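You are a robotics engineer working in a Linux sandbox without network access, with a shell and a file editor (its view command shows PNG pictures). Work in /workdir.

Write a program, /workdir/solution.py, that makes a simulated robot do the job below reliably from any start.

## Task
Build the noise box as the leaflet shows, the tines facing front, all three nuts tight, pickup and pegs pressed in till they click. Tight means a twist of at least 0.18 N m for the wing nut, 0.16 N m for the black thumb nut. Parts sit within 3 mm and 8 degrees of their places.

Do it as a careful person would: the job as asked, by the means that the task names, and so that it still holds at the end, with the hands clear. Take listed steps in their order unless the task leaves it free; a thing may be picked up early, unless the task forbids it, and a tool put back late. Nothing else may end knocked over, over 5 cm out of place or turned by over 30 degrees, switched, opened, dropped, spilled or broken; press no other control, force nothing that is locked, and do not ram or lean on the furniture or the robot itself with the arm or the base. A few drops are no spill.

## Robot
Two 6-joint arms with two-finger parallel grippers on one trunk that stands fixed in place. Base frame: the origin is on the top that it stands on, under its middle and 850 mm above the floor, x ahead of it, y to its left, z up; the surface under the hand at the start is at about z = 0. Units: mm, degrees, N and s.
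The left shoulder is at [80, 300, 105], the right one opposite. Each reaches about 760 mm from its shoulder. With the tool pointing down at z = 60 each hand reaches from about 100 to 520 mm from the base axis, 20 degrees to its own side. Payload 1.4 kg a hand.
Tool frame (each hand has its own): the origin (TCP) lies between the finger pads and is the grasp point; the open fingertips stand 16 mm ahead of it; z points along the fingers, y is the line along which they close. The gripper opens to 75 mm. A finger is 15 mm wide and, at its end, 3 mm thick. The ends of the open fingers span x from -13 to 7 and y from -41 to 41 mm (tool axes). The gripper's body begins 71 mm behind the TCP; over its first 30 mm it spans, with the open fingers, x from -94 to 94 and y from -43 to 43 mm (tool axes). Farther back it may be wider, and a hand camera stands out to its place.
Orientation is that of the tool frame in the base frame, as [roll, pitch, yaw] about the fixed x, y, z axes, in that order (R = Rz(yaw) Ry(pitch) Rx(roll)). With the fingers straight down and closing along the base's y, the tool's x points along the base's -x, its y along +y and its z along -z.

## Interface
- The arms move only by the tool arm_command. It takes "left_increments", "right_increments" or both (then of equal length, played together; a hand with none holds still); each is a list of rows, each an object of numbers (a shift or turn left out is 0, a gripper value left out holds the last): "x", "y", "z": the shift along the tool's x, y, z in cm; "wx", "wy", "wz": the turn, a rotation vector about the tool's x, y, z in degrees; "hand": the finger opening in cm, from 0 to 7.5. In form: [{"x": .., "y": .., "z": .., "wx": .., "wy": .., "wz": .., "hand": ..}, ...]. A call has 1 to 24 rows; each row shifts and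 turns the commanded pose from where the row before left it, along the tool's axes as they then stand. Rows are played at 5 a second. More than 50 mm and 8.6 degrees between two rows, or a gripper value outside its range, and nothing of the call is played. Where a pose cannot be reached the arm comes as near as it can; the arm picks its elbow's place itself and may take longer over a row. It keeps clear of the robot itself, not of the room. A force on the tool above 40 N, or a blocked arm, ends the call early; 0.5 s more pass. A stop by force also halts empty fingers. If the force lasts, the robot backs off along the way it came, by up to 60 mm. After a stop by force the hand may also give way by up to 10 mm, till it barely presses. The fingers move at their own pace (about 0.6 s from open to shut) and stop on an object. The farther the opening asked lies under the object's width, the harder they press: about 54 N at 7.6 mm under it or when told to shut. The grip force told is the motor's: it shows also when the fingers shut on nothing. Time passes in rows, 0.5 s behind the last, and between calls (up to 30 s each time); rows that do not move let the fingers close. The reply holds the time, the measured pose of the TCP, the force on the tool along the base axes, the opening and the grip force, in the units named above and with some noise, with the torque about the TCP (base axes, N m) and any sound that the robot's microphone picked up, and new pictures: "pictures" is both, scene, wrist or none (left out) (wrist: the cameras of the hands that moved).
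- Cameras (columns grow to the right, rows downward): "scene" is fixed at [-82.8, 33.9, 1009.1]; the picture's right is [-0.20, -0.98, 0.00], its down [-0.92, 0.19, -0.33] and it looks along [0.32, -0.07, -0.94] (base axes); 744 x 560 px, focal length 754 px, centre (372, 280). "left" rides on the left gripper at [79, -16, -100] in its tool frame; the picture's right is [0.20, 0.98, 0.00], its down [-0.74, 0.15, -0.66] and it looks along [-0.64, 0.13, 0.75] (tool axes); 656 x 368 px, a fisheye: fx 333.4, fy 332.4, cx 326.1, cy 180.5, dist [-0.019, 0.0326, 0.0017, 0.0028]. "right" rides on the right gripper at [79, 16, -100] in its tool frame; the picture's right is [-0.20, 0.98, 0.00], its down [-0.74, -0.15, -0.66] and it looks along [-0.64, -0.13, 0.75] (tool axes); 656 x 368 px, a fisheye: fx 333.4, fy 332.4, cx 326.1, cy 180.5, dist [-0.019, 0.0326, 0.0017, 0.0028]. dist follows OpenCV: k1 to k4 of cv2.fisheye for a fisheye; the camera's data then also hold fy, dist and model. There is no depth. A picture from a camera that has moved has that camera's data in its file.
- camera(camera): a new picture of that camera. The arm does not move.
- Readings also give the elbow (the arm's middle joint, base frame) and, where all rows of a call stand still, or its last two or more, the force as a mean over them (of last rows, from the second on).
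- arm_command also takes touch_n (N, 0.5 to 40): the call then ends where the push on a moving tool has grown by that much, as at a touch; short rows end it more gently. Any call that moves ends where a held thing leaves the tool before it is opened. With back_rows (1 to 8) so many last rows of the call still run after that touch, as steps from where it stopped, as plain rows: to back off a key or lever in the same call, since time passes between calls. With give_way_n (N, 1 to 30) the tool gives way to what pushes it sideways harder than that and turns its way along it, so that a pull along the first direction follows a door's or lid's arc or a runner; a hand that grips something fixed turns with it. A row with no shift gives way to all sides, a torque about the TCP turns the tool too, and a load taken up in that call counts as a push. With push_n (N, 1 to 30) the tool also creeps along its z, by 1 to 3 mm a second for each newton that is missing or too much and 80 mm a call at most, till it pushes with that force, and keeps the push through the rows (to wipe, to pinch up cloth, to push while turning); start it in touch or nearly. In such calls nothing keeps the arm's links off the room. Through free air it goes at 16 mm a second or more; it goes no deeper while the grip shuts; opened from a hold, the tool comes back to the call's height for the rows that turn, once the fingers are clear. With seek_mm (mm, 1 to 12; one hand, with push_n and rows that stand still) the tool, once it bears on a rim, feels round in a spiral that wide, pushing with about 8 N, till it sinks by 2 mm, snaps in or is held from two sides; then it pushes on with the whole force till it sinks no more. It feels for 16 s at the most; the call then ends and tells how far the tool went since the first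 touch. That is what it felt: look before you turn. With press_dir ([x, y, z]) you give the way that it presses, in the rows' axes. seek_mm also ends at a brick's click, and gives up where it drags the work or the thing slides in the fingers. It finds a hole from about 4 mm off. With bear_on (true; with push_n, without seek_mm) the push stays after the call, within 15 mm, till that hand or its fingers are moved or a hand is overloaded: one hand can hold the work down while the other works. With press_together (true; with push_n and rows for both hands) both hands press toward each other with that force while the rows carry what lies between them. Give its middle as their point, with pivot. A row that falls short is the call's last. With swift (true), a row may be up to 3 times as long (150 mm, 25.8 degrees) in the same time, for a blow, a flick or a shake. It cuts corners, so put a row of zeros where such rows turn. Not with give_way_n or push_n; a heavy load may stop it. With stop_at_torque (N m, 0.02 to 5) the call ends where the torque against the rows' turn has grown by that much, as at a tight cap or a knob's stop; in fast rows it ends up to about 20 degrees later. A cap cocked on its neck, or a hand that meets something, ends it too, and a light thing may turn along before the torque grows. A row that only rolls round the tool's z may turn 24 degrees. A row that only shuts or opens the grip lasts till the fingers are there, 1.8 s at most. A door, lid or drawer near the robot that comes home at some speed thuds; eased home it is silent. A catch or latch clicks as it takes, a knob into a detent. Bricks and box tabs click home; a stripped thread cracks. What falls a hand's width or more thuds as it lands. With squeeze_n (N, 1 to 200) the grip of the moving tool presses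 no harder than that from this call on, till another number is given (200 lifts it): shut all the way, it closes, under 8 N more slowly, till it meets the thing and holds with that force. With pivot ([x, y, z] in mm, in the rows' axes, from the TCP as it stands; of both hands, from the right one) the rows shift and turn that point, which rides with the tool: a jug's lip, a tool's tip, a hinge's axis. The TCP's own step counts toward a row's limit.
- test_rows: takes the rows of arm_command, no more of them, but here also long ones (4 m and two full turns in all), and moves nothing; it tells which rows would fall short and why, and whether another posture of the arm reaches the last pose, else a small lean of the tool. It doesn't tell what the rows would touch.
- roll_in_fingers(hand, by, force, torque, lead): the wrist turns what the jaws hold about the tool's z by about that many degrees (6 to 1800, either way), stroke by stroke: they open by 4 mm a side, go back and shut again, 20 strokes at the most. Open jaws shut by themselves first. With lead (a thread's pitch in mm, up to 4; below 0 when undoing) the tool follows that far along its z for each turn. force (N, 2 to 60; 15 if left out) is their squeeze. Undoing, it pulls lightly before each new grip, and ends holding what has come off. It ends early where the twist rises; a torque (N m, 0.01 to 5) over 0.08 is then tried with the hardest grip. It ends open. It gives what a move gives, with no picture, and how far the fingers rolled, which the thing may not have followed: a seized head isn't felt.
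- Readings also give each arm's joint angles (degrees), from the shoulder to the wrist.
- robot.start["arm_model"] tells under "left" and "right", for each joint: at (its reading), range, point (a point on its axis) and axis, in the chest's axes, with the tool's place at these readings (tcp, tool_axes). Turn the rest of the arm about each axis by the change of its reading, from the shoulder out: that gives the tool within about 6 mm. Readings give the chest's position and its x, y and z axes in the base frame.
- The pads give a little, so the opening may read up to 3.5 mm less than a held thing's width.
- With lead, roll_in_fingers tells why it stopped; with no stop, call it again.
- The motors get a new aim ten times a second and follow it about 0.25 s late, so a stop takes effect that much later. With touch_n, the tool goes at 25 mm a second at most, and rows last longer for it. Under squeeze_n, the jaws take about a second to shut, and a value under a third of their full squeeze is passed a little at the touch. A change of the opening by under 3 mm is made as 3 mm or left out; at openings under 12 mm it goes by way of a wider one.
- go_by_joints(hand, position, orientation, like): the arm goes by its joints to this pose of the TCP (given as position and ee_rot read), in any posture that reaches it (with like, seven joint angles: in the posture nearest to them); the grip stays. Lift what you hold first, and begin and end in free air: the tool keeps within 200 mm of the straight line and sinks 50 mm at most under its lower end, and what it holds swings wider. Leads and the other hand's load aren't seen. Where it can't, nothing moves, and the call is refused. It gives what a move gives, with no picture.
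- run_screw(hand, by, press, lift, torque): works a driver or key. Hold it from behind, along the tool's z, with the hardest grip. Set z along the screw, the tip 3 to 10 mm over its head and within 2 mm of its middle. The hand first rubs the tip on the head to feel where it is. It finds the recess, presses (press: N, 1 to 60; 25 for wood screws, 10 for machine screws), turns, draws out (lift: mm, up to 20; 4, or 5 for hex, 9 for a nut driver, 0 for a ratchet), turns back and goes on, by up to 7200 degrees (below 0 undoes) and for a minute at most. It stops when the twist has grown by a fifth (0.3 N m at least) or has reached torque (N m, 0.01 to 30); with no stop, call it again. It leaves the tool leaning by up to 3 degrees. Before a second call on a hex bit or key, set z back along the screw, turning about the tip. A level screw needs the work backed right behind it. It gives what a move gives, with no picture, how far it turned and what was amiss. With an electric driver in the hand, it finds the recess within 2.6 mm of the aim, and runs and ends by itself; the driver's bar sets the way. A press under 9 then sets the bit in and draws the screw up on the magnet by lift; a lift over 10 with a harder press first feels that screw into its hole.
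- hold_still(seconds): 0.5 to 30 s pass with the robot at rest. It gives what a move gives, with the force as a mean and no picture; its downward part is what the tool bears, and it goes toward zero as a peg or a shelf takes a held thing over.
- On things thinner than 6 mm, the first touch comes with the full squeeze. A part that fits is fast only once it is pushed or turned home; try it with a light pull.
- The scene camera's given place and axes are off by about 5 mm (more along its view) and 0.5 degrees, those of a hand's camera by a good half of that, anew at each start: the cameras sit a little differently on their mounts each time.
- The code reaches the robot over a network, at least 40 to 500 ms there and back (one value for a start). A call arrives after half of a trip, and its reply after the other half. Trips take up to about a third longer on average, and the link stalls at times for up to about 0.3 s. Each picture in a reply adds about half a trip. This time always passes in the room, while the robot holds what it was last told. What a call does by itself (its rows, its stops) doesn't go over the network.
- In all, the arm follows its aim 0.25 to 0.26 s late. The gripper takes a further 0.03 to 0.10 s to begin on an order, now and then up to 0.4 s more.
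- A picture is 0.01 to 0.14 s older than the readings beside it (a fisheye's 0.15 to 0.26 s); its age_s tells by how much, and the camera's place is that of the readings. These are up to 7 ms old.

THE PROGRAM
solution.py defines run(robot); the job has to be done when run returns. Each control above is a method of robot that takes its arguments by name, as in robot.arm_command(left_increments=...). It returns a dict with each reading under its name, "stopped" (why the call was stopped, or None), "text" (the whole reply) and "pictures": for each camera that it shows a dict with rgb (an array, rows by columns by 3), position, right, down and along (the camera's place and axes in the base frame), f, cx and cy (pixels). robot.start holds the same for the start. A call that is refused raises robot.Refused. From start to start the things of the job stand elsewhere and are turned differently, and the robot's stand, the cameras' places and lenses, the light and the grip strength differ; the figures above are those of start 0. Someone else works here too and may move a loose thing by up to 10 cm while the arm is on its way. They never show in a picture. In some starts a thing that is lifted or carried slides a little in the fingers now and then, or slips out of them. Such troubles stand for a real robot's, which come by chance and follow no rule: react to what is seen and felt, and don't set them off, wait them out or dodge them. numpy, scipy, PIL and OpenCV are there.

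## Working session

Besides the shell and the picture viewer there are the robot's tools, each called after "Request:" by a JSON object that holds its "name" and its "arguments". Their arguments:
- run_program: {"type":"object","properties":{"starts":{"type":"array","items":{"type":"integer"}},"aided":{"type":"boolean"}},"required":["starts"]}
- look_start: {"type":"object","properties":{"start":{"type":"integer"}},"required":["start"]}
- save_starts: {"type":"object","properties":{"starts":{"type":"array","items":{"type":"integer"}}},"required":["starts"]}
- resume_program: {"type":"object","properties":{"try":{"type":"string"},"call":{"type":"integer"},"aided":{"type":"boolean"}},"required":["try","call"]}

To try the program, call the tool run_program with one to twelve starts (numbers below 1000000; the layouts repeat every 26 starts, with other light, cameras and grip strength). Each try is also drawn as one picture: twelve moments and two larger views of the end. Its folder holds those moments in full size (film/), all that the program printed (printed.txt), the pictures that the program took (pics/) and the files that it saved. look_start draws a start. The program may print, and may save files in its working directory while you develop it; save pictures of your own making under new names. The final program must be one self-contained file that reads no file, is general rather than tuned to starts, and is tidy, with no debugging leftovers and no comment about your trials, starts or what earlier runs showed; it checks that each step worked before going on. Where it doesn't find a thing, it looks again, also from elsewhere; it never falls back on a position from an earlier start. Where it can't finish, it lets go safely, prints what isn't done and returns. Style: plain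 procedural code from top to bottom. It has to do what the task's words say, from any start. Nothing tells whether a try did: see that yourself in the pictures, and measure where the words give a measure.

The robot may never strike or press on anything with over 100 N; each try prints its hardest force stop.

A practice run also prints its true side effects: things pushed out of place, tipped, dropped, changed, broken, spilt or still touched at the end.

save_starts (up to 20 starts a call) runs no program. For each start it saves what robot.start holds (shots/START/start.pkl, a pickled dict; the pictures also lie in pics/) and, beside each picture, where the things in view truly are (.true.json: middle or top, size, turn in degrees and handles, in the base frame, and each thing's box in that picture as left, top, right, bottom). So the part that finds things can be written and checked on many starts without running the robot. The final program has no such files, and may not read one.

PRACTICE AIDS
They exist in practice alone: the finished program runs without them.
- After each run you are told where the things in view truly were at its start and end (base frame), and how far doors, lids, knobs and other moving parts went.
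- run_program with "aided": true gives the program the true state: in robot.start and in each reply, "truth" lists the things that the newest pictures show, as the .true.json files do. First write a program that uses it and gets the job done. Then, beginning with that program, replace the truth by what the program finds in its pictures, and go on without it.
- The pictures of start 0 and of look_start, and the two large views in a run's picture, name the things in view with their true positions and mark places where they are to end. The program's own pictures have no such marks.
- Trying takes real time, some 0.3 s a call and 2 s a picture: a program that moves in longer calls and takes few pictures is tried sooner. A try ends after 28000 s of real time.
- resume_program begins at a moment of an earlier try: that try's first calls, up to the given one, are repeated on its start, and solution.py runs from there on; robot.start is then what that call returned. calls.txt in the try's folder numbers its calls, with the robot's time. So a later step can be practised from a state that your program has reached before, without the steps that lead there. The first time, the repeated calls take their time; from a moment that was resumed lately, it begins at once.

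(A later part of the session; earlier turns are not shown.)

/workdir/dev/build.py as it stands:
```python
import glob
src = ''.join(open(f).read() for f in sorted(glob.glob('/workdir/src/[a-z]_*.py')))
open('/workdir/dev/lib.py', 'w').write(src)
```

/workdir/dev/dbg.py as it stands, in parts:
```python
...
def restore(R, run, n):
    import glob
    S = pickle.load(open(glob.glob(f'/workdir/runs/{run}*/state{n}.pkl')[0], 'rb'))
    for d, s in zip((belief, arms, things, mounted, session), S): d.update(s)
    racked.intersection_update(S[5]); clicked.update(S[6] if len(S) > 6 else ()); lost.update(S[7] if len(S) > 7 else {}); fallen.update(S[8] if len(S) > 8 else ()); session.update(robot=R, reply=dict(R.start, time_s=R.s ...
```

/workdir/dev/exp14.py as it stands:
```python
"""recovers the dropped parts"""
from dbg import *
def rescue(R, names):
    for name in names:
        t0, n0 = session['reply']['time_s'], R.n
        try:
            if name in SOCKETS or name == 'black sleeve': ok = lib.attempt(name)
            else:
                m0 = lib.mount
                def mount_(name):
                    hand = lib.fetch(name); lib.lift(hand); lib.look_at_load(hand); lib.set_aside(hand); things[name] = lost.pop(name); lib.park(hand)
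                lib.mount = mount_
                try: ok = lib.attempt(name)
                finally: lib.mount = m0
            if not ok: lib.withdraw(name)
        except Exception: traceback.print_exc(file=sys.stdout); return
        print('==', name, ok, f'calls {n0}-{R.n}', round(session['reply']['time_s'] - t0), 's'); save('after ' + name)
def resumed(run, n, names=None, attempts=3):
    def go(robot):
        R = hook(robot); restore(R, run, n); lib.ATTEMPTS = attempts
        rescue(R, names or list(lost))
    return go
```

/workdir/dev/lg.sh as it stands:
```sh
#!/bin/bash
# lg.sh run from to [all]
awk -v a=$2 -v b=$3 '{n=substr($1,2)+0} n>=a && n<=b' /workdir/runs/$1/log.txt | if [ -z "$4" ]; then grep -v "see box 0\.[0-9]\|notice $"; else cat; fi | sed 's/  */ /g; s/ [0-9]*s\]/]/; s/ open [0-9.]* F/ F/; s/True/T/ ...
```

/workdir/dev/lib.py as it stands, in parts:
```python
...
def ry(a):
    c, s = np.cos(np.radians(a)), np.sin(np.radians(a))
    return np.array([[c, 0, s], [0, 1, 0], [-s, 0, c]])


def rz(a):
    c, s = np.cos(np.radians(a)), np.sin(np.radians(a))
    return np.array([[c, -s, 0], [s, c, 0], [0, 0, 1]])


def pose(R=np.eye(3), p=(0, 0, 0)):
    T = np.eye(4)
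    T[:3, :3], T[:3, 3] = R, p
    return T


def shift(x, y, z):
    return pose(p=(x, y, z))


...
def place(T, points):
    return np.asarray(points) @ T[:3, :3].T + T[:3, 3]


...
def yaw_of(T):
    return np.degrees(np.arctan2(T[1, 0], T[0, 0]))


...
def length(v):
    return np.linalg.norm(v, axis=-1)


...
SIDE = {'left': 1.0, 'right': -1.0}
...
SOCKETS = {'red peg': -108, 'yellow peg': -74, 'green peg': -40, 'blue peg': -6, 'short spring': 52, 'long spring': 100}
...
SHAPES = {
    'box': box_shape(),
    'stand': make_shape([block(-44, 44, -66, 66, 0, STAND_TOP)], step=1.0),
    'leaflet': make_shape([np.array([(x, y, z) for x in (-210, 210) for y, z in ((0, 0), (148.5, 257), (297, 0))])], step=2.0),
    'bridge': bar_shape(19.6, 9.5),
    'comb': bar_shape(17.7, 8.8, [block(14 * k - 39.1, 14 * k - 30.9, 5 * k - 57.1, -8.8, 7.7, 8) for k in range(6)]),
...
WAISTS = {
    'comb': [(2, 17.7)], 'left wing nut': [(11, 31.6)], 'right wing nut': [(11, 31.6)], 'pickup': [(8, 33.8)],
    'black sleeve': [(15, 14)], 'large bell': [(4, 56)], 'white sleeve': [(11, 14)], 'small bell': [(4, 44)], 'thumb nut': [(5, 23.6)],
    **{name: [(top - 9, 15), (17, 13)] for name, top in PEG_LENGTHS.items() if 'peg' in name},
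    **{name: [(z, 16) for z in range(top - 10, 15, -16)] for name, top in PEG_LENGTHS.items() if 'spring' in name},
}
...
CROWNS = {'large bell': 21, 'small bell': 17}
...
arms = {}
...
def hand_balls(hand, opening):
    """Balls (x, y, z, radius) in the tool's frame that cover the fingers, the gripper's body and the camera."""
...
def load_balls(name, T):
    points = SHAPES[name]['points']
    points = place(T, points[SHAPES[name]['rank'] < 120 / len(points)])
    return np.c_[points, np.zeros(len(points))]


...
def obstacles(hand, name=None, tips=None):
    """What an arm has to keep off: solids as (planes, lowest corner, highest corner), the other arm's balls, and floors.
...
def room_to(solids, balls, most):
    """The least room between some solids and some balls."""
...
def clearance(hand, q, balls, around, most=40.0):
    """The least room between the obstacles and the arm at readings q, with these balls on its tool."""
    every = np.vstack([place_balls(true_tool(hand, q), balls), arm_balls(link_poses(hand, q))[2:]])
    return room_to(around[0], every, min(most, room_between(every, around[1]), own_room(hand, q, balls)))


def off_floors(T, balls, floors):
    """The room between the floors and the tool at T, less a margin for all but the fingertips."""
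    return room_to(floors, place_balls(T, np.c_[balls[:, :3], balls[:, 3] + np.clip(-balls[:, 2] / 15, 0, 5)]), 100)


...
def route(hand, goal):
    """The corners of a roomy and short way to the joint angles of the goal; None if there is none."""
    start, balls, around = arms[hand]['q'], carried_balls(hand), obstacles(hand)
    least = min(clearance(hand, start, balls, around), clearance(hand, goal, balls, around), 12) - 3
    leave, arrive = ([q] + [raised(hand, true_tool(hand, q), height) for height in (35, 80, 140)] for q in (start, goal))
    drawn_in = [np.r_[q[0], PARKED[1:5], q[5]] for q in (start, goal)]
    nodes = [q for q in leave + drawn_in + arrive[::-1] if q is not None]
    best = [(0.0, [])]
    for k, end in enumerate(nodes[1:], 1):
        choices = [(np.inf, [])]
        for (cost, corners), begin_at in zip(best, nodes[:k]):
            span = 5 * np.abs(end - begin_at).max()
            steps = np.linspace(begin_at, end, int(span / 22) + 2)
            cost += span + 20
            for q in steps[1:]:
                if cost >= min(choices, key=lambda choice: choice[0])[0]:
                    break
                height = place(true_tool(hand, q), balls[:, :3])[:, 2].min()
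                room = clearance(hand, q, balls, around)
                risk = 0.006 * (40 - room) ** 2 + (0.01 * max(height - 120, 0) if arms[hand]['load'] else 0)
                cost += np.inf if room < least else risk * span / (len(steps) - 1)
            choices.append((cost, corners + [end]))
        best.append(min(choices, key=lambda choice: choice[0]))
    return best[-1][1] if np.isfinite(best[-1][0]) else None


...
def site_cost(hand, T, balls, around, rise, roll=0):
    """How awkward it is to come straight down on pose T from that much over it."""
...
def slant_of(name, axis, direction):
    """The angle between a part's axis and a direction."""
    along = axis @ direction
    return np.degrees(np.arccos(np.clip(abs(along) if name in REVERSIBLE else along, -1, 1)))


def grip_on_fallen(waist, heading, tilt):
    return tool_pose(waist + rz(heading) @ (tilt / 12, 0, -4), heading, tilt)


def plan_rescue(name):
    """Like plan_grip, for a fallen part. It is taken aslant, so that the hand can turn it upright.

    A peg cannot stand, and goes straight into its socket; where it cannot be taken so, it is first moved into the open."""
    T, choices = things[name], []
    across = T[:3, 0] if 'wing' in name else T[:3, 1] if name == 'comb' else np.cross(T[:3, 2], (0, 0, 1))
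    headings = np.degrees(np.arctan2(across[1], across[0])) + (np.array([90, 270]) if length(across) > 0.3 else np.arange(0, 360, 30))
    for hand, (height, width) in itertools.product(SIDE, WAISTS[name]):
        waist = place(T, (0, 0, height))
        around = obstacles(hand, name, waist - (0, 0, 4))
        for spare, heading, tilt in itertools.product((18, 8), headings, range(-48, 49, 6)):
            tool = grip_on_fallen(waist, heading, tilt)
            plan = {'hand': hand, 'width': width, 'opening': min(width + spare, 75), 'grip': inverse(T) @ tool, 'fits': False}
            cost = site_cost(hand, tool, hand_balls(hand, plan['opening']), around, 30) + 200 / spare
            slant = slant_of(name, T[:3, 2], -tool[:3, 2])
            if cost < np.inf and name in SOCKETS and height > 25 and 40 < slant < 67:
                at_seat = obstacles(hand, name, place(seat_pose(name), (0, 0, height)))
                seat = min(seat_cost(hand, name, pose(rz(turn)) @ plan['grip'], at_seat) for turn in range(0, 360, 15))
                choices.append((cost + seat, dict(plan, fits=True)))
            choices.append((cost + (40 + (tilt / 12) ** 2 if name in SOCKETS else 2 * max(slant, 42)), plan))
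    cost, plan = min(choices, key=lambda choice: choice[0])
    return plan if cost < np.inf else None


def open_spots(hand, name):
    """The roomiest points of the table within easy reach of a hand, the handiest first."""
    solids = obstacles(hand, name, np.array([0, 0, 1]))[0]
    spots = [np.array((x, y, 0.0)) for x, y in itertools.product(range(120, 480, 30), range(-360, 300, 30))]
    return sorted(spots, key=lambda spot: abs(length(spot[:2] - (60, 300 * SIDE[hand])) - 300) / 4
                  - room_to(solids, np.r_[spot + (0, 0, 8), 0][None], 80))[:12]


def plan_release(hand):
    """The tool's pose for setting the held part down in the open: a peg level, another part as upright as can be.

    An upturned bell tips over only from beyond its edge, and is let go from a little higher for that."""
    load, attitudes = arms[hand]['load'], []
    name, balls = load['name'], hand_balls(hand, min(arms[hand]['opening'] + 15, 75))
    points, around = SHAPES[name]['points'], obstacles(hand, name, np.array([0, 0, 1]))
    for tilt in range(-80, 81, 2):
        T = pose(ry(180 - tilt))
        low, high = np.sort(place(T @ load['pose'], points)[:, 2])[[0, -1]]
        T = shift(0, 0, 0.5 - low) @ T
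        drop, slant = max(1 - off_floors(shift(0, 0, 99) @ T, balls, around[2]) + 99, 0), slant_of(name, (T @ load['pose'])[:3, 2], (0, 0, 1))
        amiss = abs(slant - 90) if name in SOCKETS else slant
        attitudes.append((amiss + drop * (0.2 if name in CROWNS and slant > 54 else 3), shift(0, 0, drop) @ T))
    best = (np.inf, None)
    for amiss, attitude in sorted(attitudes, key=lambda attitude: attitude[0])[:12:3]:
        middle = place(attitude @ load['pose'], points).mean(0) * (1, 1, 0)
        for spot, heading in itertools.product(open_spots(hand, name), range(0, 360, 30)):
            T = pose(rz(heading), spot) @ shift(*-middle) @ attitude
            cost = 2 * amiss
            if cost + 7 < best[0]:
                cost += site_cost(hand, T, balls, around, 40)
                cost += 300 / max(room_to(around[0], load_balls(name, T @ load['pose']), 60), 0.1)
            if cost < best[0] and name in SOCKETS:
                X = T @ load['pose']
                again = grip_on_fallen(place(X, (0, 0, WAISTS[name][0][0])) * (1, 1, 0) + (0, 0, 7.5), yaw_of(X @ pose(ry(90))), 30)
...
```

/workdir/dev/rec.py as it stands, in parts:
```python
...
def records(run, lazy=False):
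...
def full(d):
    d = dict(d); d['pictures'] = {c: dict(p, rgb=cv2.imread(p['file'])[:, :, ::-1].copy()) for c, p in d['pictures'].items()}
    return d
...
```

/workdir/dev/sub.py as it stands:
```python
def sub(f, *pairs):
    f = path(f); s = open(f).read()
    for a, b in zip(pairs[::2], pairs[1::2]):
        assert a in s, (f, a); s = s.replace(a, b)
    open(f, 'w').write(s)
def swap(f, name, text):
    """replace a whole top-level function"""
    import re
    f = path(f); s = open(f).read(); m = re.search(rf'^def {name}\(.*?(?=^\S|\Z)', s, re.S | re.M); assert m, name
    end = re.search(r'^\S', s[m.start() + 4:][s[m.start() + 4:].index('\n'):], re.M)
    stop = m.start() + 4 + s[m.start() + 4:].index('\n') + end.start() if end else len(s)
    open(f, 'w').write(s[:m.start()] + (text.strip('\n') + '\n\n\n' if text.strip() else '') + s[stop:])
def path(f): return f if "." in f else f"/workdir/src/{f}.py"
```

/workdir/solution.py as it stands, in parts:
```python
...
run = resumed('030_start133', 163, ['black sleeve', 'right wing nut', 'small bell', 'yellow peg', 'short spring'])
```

Request:
{"name": "resume_program", "arguments": {"try": "030_start133", "call": 163, "aided": true}}

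```text
start 133: the program ran to its end; ended at 434 s after 50 calls; force stops 0; side effects: none; picture: runs/032_start133/film.png
truly, at the start (base frame, mm): noise box body middle [232.0, 4.0, 55.0], turned -98.0 degrees; walnut bridge middle [408.0, -264.0, 5.0], turned -112.0 degrees; tine comb middle [404.0, 125.0, 5.0], turned -71.0 degrees; long black sleeve middle [89.0, -121.0, 15.0], turned -70.0 degrees; large bell middle [217.0, -316.0, 12.0], turned -125.0 degrees; short white sleeve middle [231.0, -246.0, 11.0], turned -97.0 degrees; small bell middle [339.0, -266.0, 10.0], turned -88.0 degrees; wing nut middle [417.0, 24.0, 9.0], turned -34.0 degrees; wing nut middle [402.0, -62.0, 9.0], turned 11.0 degrees; orange pickup middle [409.0, -145.0, 11.0], turned -88.0 degrees; black thumb nut middle [363.0, -166.0, 5.0], turned -82.0 degrees; short spring peg middle [239.0, 231.0, 36.0], turned -86.0 degrees; long spring peg middle [279.0, 277.0, 50.0], turned -86.0 degrees; red tone peg middle [192.0, 272.0, 35.0], turned -86.0 degrees; yellow tone peg middle [282.0, 233.0, 43.0], turned -86.0 degrees; green tone peg middle [195.0, 228.0, 51.0], turned -86.0 degrees
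truly, at the end (base frame, mm): noise box body middle [232.0, 4.0, 55.0], turned -98.0 degrees; walnut bridge middle [408.0, -264.0, 5.0], turned -112.0 degrees; tine comb middle [404.0, 125.0, 5.0], turned -71.0 degrees; long black sleeve middle [371.0, 281.0, 15.0], turned -175.0 degrees; large bell middle [217.0, -316.0, 12.0], turned -125.0 degrees; short white sleeve middle [231.0, -246.0, 11.0], turned -97.0 degrees; small bell middle [304.0, -267.0, 10.0], turned -89.0 degrees; wing nut middle [429.0, -36.0, 9.0], turned 101.0 degrees; wing nut middle [402.0, -62.0, 9.0], turned 11.0 degrees; orange pickup middle [409.0, -145.0, 11.0], turned -88.0 degrees; black thumb nut middle [363.0, -166.0, 5.0], turned -82.0 degrees; short spring peg middle [246.0, 179.0, 8.0], turned -26.0 degrees; long spring peg middle [279.0, 277.0, 50.0], turned -86.0 degrees; red tone peg middle [192.0, 271.0, 35.0], turned -86.0 degrees; yellow tone peg middle [300.0, 187.0, 15.0], turned 139.0 degrees; green tone peg middle [195.0, 228.0, 51.0], turned -86.0 degrees
Traceback (most recent call last):
  File "/workdir/dev/exp14.py", line 7, in rescue
    if name in SOCKETS or name == 'black sleeve': ok = lib.attempt(name)
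                                                       ~~~~~~~~~~~^^^^^^
  File "/workdir/dev/lib.py", line 2045, in attempt
    survey() if name == 'survey' else mount(name)
                                      ~~~~~^^^^^^
  File "/workdir/dev/lib.py", line 2011, in mount
    hand = hand or fetch(name)
                   ~~~~~^^^^^^
  File "/workdir/dev/lib.py", line 1744, in fetch
    hand = take(name)
  File "/workdir/dev/lib.py", line 1671, in take
    plan = hover_over(name)
  File "/workdir/dev/lib.py", line 1645, in hover_over
    plan = plan_grip(name)
  File "/workdir/dev/dbg.py", line 11, in g
    n = LOG['R'].n; r = f(*a, **k); after(r, LOG['R'].n - n, *a, **k); return r
                        ~^^^^^^^^^
  File "/workdir/dev/lib.py", line 1043, in plan_grip
    seats = {h: seat_cost(hand, name, grip_on(name, h, tilt), at_seat)
                ~~~~~~~~~^^^^^^^^^^^^^^^^^^^^^^^^^^^^^^^^^^^^^^^^^^^^^
  File "/workdir/dev/lib.py", line 1019, in seat_cost
    cost += 1000 / max(min(box_in_view(hand, shift(0, 0, height) @ T, width) for height in (0, entry + 12)) - 140, 0.1)
                       ~~~^^^^^^^^^^^^^^^^^^^^^^^^^^^^^^^^^^^^^^^^^^^^^^^^^^^^^^^^^^^^^^^^^^^^^^^^^^^^^^^^^
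  File "/workdir/dev/lib.py", line 1019, in <genexpr>
    cost += 1000 / max(min(box_in_view(hand, shift(0, 0, height) @ T, width) for height in (0, entry + 12)) - 140, 0.1)
                           ~~~~~~~~~~~^^^^^^^^^^^^^^^^^^^^^^^^^^^^^^^^^^^^^^
  File "/workdir/dev/lib.py", line 1003, in box_in_view
    lens, seat = session['robot'].start['pictures'][hand], inverse(camera_seat(hand))
                 ~~~~~~~~~~~~~~~~~~~~~~~~~~~~~~~~~~^^^^^^
KeyError: 'left'
```

```bash
cd /workdir/dev; python3 - <<'E'
s=open('dbg.py').read()
s=s.replace("    racked.intersection_update(S[5])", "    from rec import records, full\n    R.start = dict(R.start, pictures=full(records(glob.glob(f'/workdir/runs/0*_start' + run.split('start')[1] + '/pics/000_scene.png')[0].split('/')[3])[0][2])['pictures'])\n    racked.intersection_update(S[5])")
open('dbg.py','w').write(s)
E
ls ../runs/030_start133/pics | head -3; ls ../runs/032_start133/pics | head -3; ./lg.sh 032_start133 0 60
```

```text
000_left.json
000_left.png
000_right.json
202_right.json
202_right.png
205_right.json
[2] travel right T [189.2 -95.5 140.1]
[3] mounted black sleeve False 0.25/0.25 14 z 0 yaw 0
[5] travel right T [188.7 -68.1 140.5]
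[6] mounted black sleeve False 0.21/0.21 12 z 0 yaw 0
[8] travel right T [80.2 -101.7 163.5]
[9] notice black sleeve [96.9 -105.7 7.1] t90 h72 new
[9] PLAN black sleeve ('left', 'tilt -48') fallen [96.9 -105.7 7.1] t90 h72 fits False world 42 14
[10] travel right T [284.6 -305.3 348.0]
[13] travel left T [106.1 -83.9 74.1]
[14] see black sleeve 0.9 0.88/1.72 69 [-2.3 0.7 3.0 0.6 -0.8 0]
[16] see black sleeve 0.9 0.87/1.51 90 [-1.3 0.3 3.3 0.1 -0.1 0]
[16] settle T 0 [-1.6 -0.2 -0.9 0.2 0.4 -0.3]
[17] glide T [-1.7 2.0 -1.5 0.2 0.3 -0.2]
[18] see black sleeve 0.8 0.83/1.55 88 [-0.8 0.4 2.3 -0.1 0.1 0.1]
[21] settle T 3 [-0.5 0 0.4 -0.4 -0.8 0.4]
[22] see black sleeve 0.8 0.83/1.56 84 [-1.1 0.4 3.1 0.3 0.5 0]
[26] settle T 4 [0.3 -0.1 0.3 -0.8 -0.1 0.4]
[27] see black sleeve 0.9 0.86/1.48 92 [-0.4 -0.1 1.2 -0.1 0.3 0.1]
[29] load T 0.71/1.20 65 [-0.3 0.1 0 -0.4 0.9 0] rel [39.1 -96.5 -34.7 -123.5 10.3 122.0] F [0 0.1 0.4]
[30] glide T [0 -0.9 3.4 -0.6 -0.1 0]
[31] load T 0.66/1.22 61 [0.1 0 0.3 0 -0.3 0] rel [37.8 -96.7 -14.7 -122.8 10.5 123.0] F [1.1 -1.3 0.1]
[31] RELEASE ('[389.5 270.7 0.9] t3 h-54', 'world -46', 'low 1')
[34] travel left T [383.0 279.2 56.4]
[36] glide T [0.3 0.1 -2.1 0.7 -0.5 -0.3]
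[41] settle False 5 [0.5 -0.2 -3.8 0.3 -0.2 0.4]
[42] dip 10.0 T
[48] travel left T [371.5 266.2 106.6]
[50] notice black sleeve [385.6 270.6 0] t0 h-167 new
```

Request:
{"name": "resume_program", "arguments": {"try": "030_start133", "call": 163, "aided": true}}

```text
start 133: the program ran to its end; ended at 832 s after 263 calls; force stops 0; side effects: nb box is still touched; nb bell small is still touched; nb sleeve low is still touched; picture: runs/033_start133/film.png
truly, at the start (base frame, mm): noise box body middle [232.0, 4.0, 55.0], turned -98.0 degrees; walnut bridge middle [408.0, -264.0, 5.0], turned -112.0 degrees; tine comb middle [404.0, 125.0, 5.0], turned -71.0 degrees; long black sleeve middle [89.0, -121.0, 15.0], turned -70.0 degrees; large bell middle [217.0, -316.0, 12.0], turned -125.0 degrees; short white sleeve middle [231.0, -246.0, 11.0], turned -97.0 degrees; small bell middle [339.0, -266.0, 10.0], turned -88.0 degrees; wing nut middle [417.0, 24.0, 9.0], turned -34.0 degrees; wing nut middle [402.0, -62.0, 9.0], turned 11.0 degrees; orange pickup middle [409.0, -145.0, 11.0], turned -88.0 degrees; black thumb nut middle [363.0, -166.0, 5.0], turned -82.0 degrees; short spring peg middle [239.0, 231.0, 36.0], turned -86.0 degrees; long spring peg middle [279.0, 277.0, 50.0], turned -86.0 degrees; red tone peg middle [192.0, 272.0, 35.0], turned -86.0 degrees; yellow tone peg middle [282.0, 233.0, 43.0], turned -86.0 degrees; green tone peg middle [195.0, 228.0, 51.0], turned -86.0 degrees
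truly, at the end (base frame, mm): noise box body middle [160.0, 42.0, 55.0], turned -113.0 degrees; walnut bridge middle [408.0, -264.0, 5.0], turned -112.0 degrees; tine comb middle [404.0, 125.0, 5.0], turned -71.0 degrees; long black sleeve middle [100.0, -25.0, 58.0], turned 166.0 degrees; large bell middle [217.0, -316.0, 12.0], turned -125.0 degrees; short white sleeve middle [231.0, -246.0, 11.0], turned -97.0 degrees; small bell middle [237.0, -57.0, 115.0], turned 99.0 degrees; wing nut middle [331.0, -351.0, 9.0], turned -178.0 degrees; wing nut middle [402.0, -62.0, 9.0], turned 11.0 degrees; orange pickup middle [409.0, -145.0, 11.0], turned -88.0 degrees; black thumb nut middle [363.0, -166.0, 5.0], turned -82.0 degrees; short spring peg middle [250.0, 190.0, 8.0], turned -47.0 degrees; long spring peg middle [280.0, 279.0, 50.0], turned -86.0 degrees; red tone peg middle [192.0, 272.0, 35.0], turned -85.0 degrees; yellow tone peg middle [301.0, 187.0, 15.0], turned 150.0 degrees; green tone peg middle [195.0, 228.0, 51.0], turned -85.0 degrees
== black sleeve True calls 0-83 161 s
== right wing nut True calls 83-192 215 s
  !! call 215 arm_command None ["right hand out of reach, approached as far as the arm can: row 12 (row 12: the arm would meet the robot's body; short by 4.0 mm and 1.0 degrees)"]
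small bell: the small bell cannot be set down
small bell: the small bell cannot be set down
small bell: the small bell cannot be set down
small bell: the small bell cannot be set down
small bell: the small bell cannot be set down
small bell: the small bell cannot be set down
== small bell False calls 192-231 72 s
yellow peg: the small bell cannot be fitted as it is held
yellow peg: the small bell cannot be set down
yellow peg: the small bell cannot be set down
yellow peg: the small bell cannot be set down
yellow peg: the small bell cannot be set down
yellow peg: the small bell cannot be set down
== yellow peg False calls 231-247 27 s
short spring: the small bell cannot be fitted as it is held
short spring: the small bell cannot be set down
short spring: the small bell cannot be set down
short spring: the small bell cannot be set down
short spring: the small bell cannot be set down
short spring: the small bell cannot be set down
== short spring False calls 247-263 27 s
```

```bash
cd /workdir/dev; ./lg.sh 033_start133 83 225 | grep -v "settle\|glide\| see " | cut -c1-140
```

```text
[83] mounted black sleeve T 0.90/1.29 62 z 0.7 yaw 30
[83] STATE 246 after black sleeve
[84] travel left T [298.5 291.9 358.5]
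[86] travel right T [349.7 -36.5 147.2]
[87] notice right wing nut [433.3 -48.3 16.6] t180 h7 new
[87] PLAN right wing nut ('right', 'tilt -30') fallen [433.3 -48.3 16.6] t180 h7 fits False world 30 31.6
[90] travel right T [428.1 -47.2 75.0]
[102] load T 0.77/1.53 92 [0 0.6 -0.4 1.1 -0.3 -0.1] rel [48.9 209.2 -45.1 -29.7 177.3 -1.8] F [-1.4 0.3 -0.4]
[104] load T 0.75/1.53 89 [0 0.1 0.1 0.5 0 0] rel [49.4 208.8 -24.6 -29.6 176.8 -3.2] F [-0.2 -0.5 -0.3]
[104] RELEASE ('[330.0 -354.1 11.0] t105 h-90', 'world -44', 'low 2')
[106] travel right T [327.6 -352.9 46.4]
[114] dip 10.0 T
[118] travel right T [292.9 -347.8 162.2]
[123] travel right T [345.0 -316.5 160.0]
[124] notice right wing nut [335.2 -364.1 0] t0 h100 new
[124] PLAN right wing nut ('right', 'tilt 0')
[128] travel right T [333.2 -365.4 72.3]
[131] travel right T [270.9 -316.6 147.1]
[135] travel right T [336.0 -353.2 108.1]
[136] notice right wing nut [332.9 -361.9 6.9] t90 h-90 new
[136] PLAN right wing nut ('right', 'tilt -66') fallen [332.9 -361.9 6.9] t90 h-90 fits False world -24 31.6
[139] travel right T [332.2 -367.4 73.6]
[148] load T 0.56/1.31 64 [0.1 -0.1 -0.1 -0.7 0.3 0] rel [376.8 164.1 -54.9 64.2 75.2 76.0] F [-0.4 0.5 -0.3]
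[150] load T 0.44/1.14 50 [0 0 0.1 0 0 0] SLID 0.61/1.35 69 [-0.2 2.3 0.5 26.6 0.9 0.3] rel [377.2 163.7 -29.9 81.7 96.3 60.8] F [0 -0.8 0.4
[150] RELEASE ('[329.9 -353.9 8.1] t93 h-89', 'world -46', 'low 1')
[151] travel right T [326.8 -353.3 52.0]
[159] dip 10.0 T
[163] travel right T [287.3 -348.0 162.4]
[165] notice right wing nut [327.0 -348.1 0] t0 h177 new
[165] PLAN right wing nut ('right', 'tilt 24')
[168] travel right T [321.2 -345.7 74.7]
[180] load T 0.74/1.41 70 [0.1 -0.1 0 0 0.5 0.1] rel [365.9 154.2 -62.1 -0.2 0.7 99.1] F [0 0.4 -0.2]
[182] load T 0.81/1.49 77 [0 0 0 0 0.1 0] rel [365.9 154.6 -39.5 -0.4 1.0 99.0] F [0.2 0.6 0.7]
[183] load T 0.80/1.48 76 [0 0 0 0 0.2 0] rel [365.9 154.6 -39.5 -0.6 1.1 99.0] F [0.2 0.6 0.7]
[183] RELEASE ('[329.9 -360.0 0.6] t1 h3', 'world 24', 'low 1')
[184] travel right T [325.0 -357.8 52.4]
[189] dip 10.0 T
[192] travel right T [286.2 -309.1 350.0]
[192] STATE 355 after right wing nut
[194] travel right T [313.6 -263.4 159.9]
[196] notice small bell [293.6 -301.7 20.0] t180 h-5 new
[196] PLAN small bell ('right', 'tilt -48') fallen [293.6 -301.7 20.0] t180 h-5 fits False world 48 44
[199] travel right T [285.5 -304.5 82.9]
[211] load T 0.61/0.91 52 [-0.2 0.2 -0.2 0.6 0.6 0] rel [200.3 129.7 -60.1 138.8 -114.4 1.9] F [-0.6 0 0.1]
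[213] load T 0.77/1.10 93 [-0.3 0.2 0 0.1 0 0] rel [200.6 129.3 -37.9 138.7 -114.5 2.1] F [0.1 -0.1 -0.7]
[213] RELEASE ('[111.7 -4.9 76.7] t56 h30', 'world -76', 'low 59')
[216] travel right False [221.4 -61.1 117.4]
[216] TROUBLE the small bell cannot be set down
[219] load T 0.85/1.37 102 [-0.4 0.3 0.1 -0.1 -0.3 0] rel [-28.0 29.5 32.2 -65.1 -25.3 -35.9] F [1.6 -0.4 -0.3]
[219] RELEASE ('[111.7 -4.9 76.4] t56 h31', 'world -76', 'low 58')
[219] travel right False [221.5 -61.3 117.6]
[219] TROUBLE the small bell cannot be set down
[222] load T 0.90/1.48 106 [-0.4 0.2 0 0 0 0] rel [-27.8 30.2 31.8 -65.1 -25.3 -36.0] F [-0.4 0.3 0.5]
[222] RELEASE ('[111.7 -4.9 76.0] t56 h31', 'world -76', 'low 58')
[222] travel right False [222.0 -61.7 117.6]
[222] TROUBLE the small bell cannot be set down
[225] load T 0.91/1.52 107 [-0.2 0.1 0 0 0 0] rel [-27.8 30.4 31.6 -65.1 -25.3 -36.0] F [-0.6 -0.4 0.8]
[225] RELEASE ('[111.7 -4.9 75.8] t56 h31', 'world -76', 'low 58')
[225] travel right False [222.0 -61.7 117.6]
[225] TROUBLE the small bell cannot be set down
```

View /workdir/runs/033_start133/film.png

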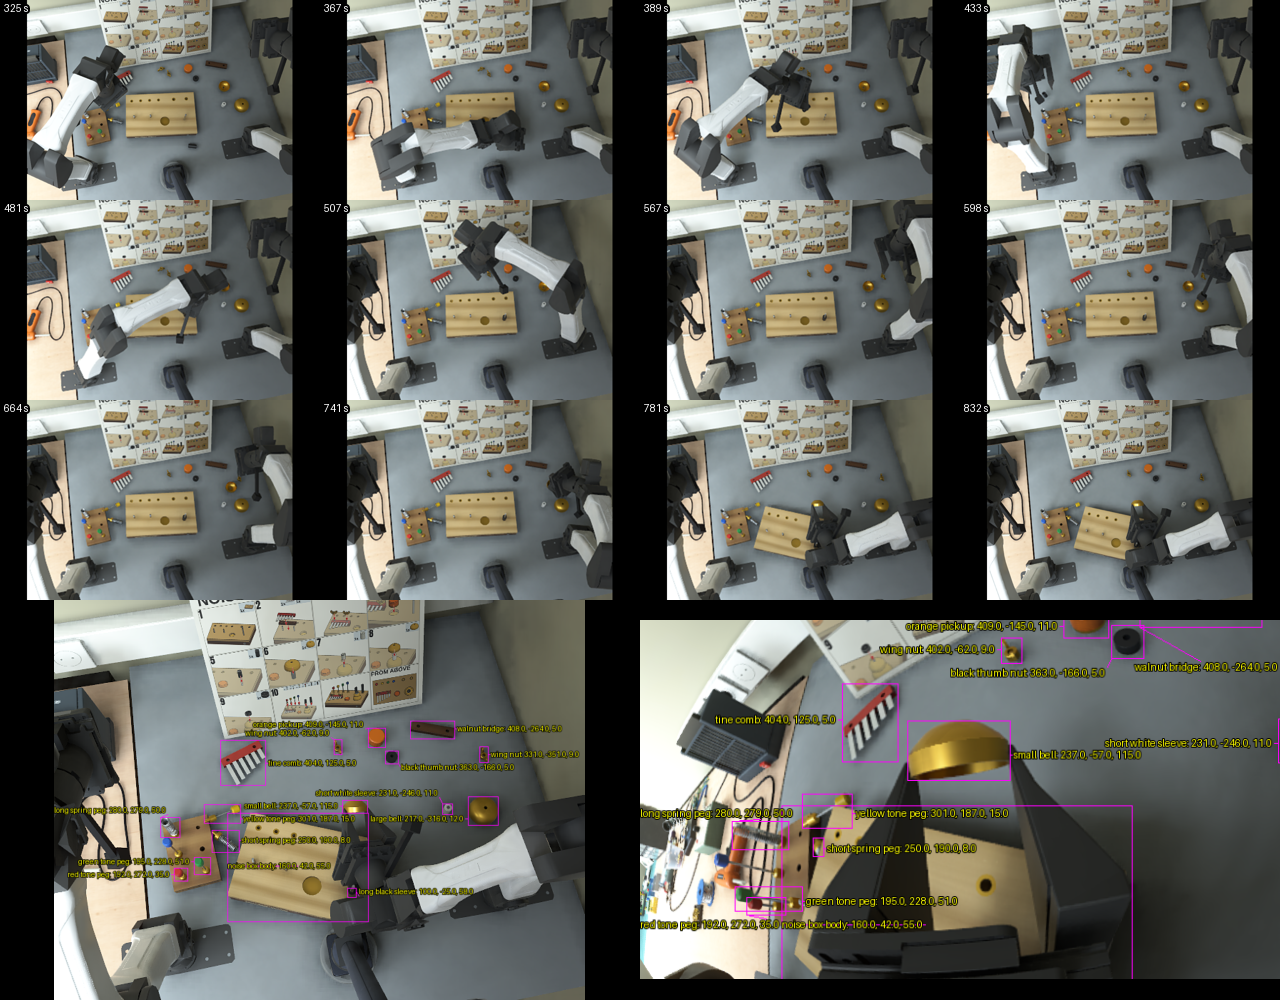

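```bash
cd /workdir; cat > /tmp/e.py <<'E'
from sub import *
sub('g_planning', """    least = min(clearance(hand, start, balls, around), clearance(hand, goal, balls, around), 12) - 3
""", """    at_start, at_goal = (clearance(hand, q, balls, around) for q in (start, goal))
    if at_goal < -2:
        return None
    least = min(at_start, at_goal, 12) - 3
""", "cost += np.inf if room < least else risk", "near_end = min(np.abs(q - start).max(), np.abs(q - goal).max()) < 10\n                cost += np.inf if room < (least if near_end else max(least, 0)) else risk",
"range(-48, 49, 6)", "range(-51, 52, 6)")
swap('g_planning', 'open_spots', '''
def open_spots(hand, name):
    """The roomiest points of the table within easy reach of a hand."""
    solids = [solid for solid in obstacles(hand, name)[0] if solid[2][2] > 1]
    spots = [np.array((x, y, 0.0)) for x, y in itertools.product(range(120, 480, 35), range(-350, 300, 35))]
    return sorted(spots, key=lambda spot: abs(length(spot[:2] - (60, 300 * SIDE[hand])) - 320) / 6
                  - room_to(solids, np.r_[spot + (0, 0, 8), 0][None], 70))[:20]


def release_attitudes(hand, balls, floors):
    """Poses of the tool that leave the held part on the table, a peg level and another part upright, and what they miss by.

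    An upturned bell tips over only from well beyond its edge, and is let go from a little higher for that."""
    load, attitudes = arms[hand]['load'], []
    name = load['name']
    for tilt in range(-80, 81, 2):
        T = pose(ry(180 - tilt))
        points = place(T @ load['pose'], SHAPES[name]['points'])
        T = shift(*-points.mean(0)[:2], 0.5 - points[:, 2].min()) @ T
        drop = max(100 - off_floors(shift(300, 0, 99) @ T, balls, floors), 0)
        slant = slant_of(name, (T @ load['pose'])[:3, 2], (0, 0, 1))
        amiss = abs(slant - 90) if name in SOCKETS else slant
        attitudes.append((amiss + drop * (0.2 if name in CROWNS and slant > 57 else 3), shift(0, 0, drop) @ T))
    return sorted(attitudes, key=lambda attitude: attitude[0])[:12:3]
''')
swap('g_planning', 'plan_release', '''
def plan_release(hand):
    """The tool's pose for setting the held part down in the open, so that it is easily taken again."""
    load, best = arms[hand]['load'], (np.inf, None)
    name, balls, spots = load['name'], hand_balls(hand, min(arms[hand]['opening'] + 15, 75)), open_spots(hand, load['name'])
    around = obstacles(hand, name, spots[0] + (0, 0, 1))
    for (amiss, attitude), spot, heading in itertools.product(release_attitudes(hand, balls, around[2]), spots, range(0, 360, 30)):
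        T = pose(rz(heading), spot) @ attitude
        X, cost = T @ load['pose'], 2 * amiss
        if cost + 12 < best[0]:
            cost += site_cost(hand, T, balls, around, 40) + 300 / max(room_to(around[0], load_balls(name, X), 60), 0.1)
            if cost < best[0] and X[2, 2] < 0.4:
                waist = place(X, (0, 0, WAISTS[name][0][0]))
                again = grip_on_fallen(np.r_[waist[:2], 8], yaw_of(X @ pose(ry(90))), 33)
                cost += min(site_cost(hand, again, balls, around, 30), 80)
            best = min(best, (cost, T), key=lambda choice: choice[0])
    return best[1]
''')
E
cd /workdir/dev && PYTHONPATH=.:$PYTHONPATH python3 /tmp/e.py && python3 build.py; cat > ../solution.py <<'E'
import sys; sys.path.insert(0,'/workdir/dev')
from exp14 import resumed
run = resumed('030_start133', 163, ['yellow peg', 'short spring', 'small bell'])
E
```

```text
(no output)
```

Request:
{"name": "resume_program", "arguments": {"try": "030_start133", "call": 163, "aided": true}}

```text
start 133: the program ran to its end; ended at 1883 s after 723 calls; force stops 0; side effects: none; picture: runs/034_start133/film.png
truly, at the start (base frame, mm): noise box body middle [232.0, 4.0, 55.0], turned -98.0 degrees; walnut bridge middle [408.0, -264.0, 5.0], turned -112.0 degrees; tine comb middle [404.0, 125.0, 5.0], turned -71.0 degrees; long black sleeve middle [89.0, -121.0, 15.0], turned -70.0 degrees; large bell middle [217.0, -316.0, 12.0], turned -125.0 degrees; short white sleeve middle [231.0, -246.0, 11.0], turned -97.0 degrees; small bell middle [339.0, -266.0, 10.0], turned -88.0 degrees; wing nut middle [417.0, 24.0, 9.0], turned -34.0 degrees; wing nut middle [402.0, -62.0, 9.0], turned 11.0 degrees; orange pickup middle [409.0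, -145.0, 11.0], turned -88.0 degrees; black thumb nut middle [363.0, -166.0, 5.0], turned -82.0 degrees; short spring peg middle [239.0, 231.0, 36.0], turned -86.0 degrees; long spring peg middle [279.0, 277.0, 50.0], turned -86.0 degrees; red tone peg middle [192.0, 272.0, 35.0], turned -86.0 degrees; yellow tone peg middle [282.0, 233.0, 43.0], turned -86.0 degrees; green tone peg middle [195.0, 228.0, 51.0], turned -86.0 degrees
truly, at the end (base frame, mm): noise box body middle [232.0, 4.0, 55.0], turned -98.0 degrees; walnut bridge middle [408.0, -264.0, 5.0], turned -112.0 degrees; tine comb middle [404.0, 125.0, 5.0], turned -71.0 degrees; long black sleeve middle [97.0, -90.0, 7.0], turned -17.0 degrees; large bell middle [217.0, -316.0, 12.0], turned -125.0 degrees; short white sleeve middle [231.0, -246.0, 11.0], turned -97.0 degrees; small bell middle [328.0, -236.0, 10.0], turned -149.0 degrees; wing nut middle [429.0, -36.0, 9.0], turned 101.0 degrees; wing nut middle [402.0, -62.0, 9.0], turned 11.0 degrees; orange pickup middle [409.0, -145.0, 11.0], turned -88.0 degrees; black thumb nut middle [363.0, -166.0, 5.0], turned -82.0 degrees; short spring peg middle [446.0, 260.0, 8.0], turned -119.0 degrees; long spring peg middle [275.0, 276.0, 50.0], turned -88.0 degrees; red tone peg middle [188.0, 274.0, 35.0], turned -89.0 degrees; yellow tone peg middle [296.0, 70.0, 68.0], turned -123.0 degrees; green tone peg middle [189.0, 230.0, 51.0], turned -88.0 degrees
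== yellow peg True calls 0-84 194 s
short spring: the short spring does not come upright
short spring: the short spring does not come upright
short spring: the short spring does not come upright
== short spring False calls 84-598 1097 s
small bell: the fingers do not get round the small bell
== small bell True calls 598-723 262 s
```

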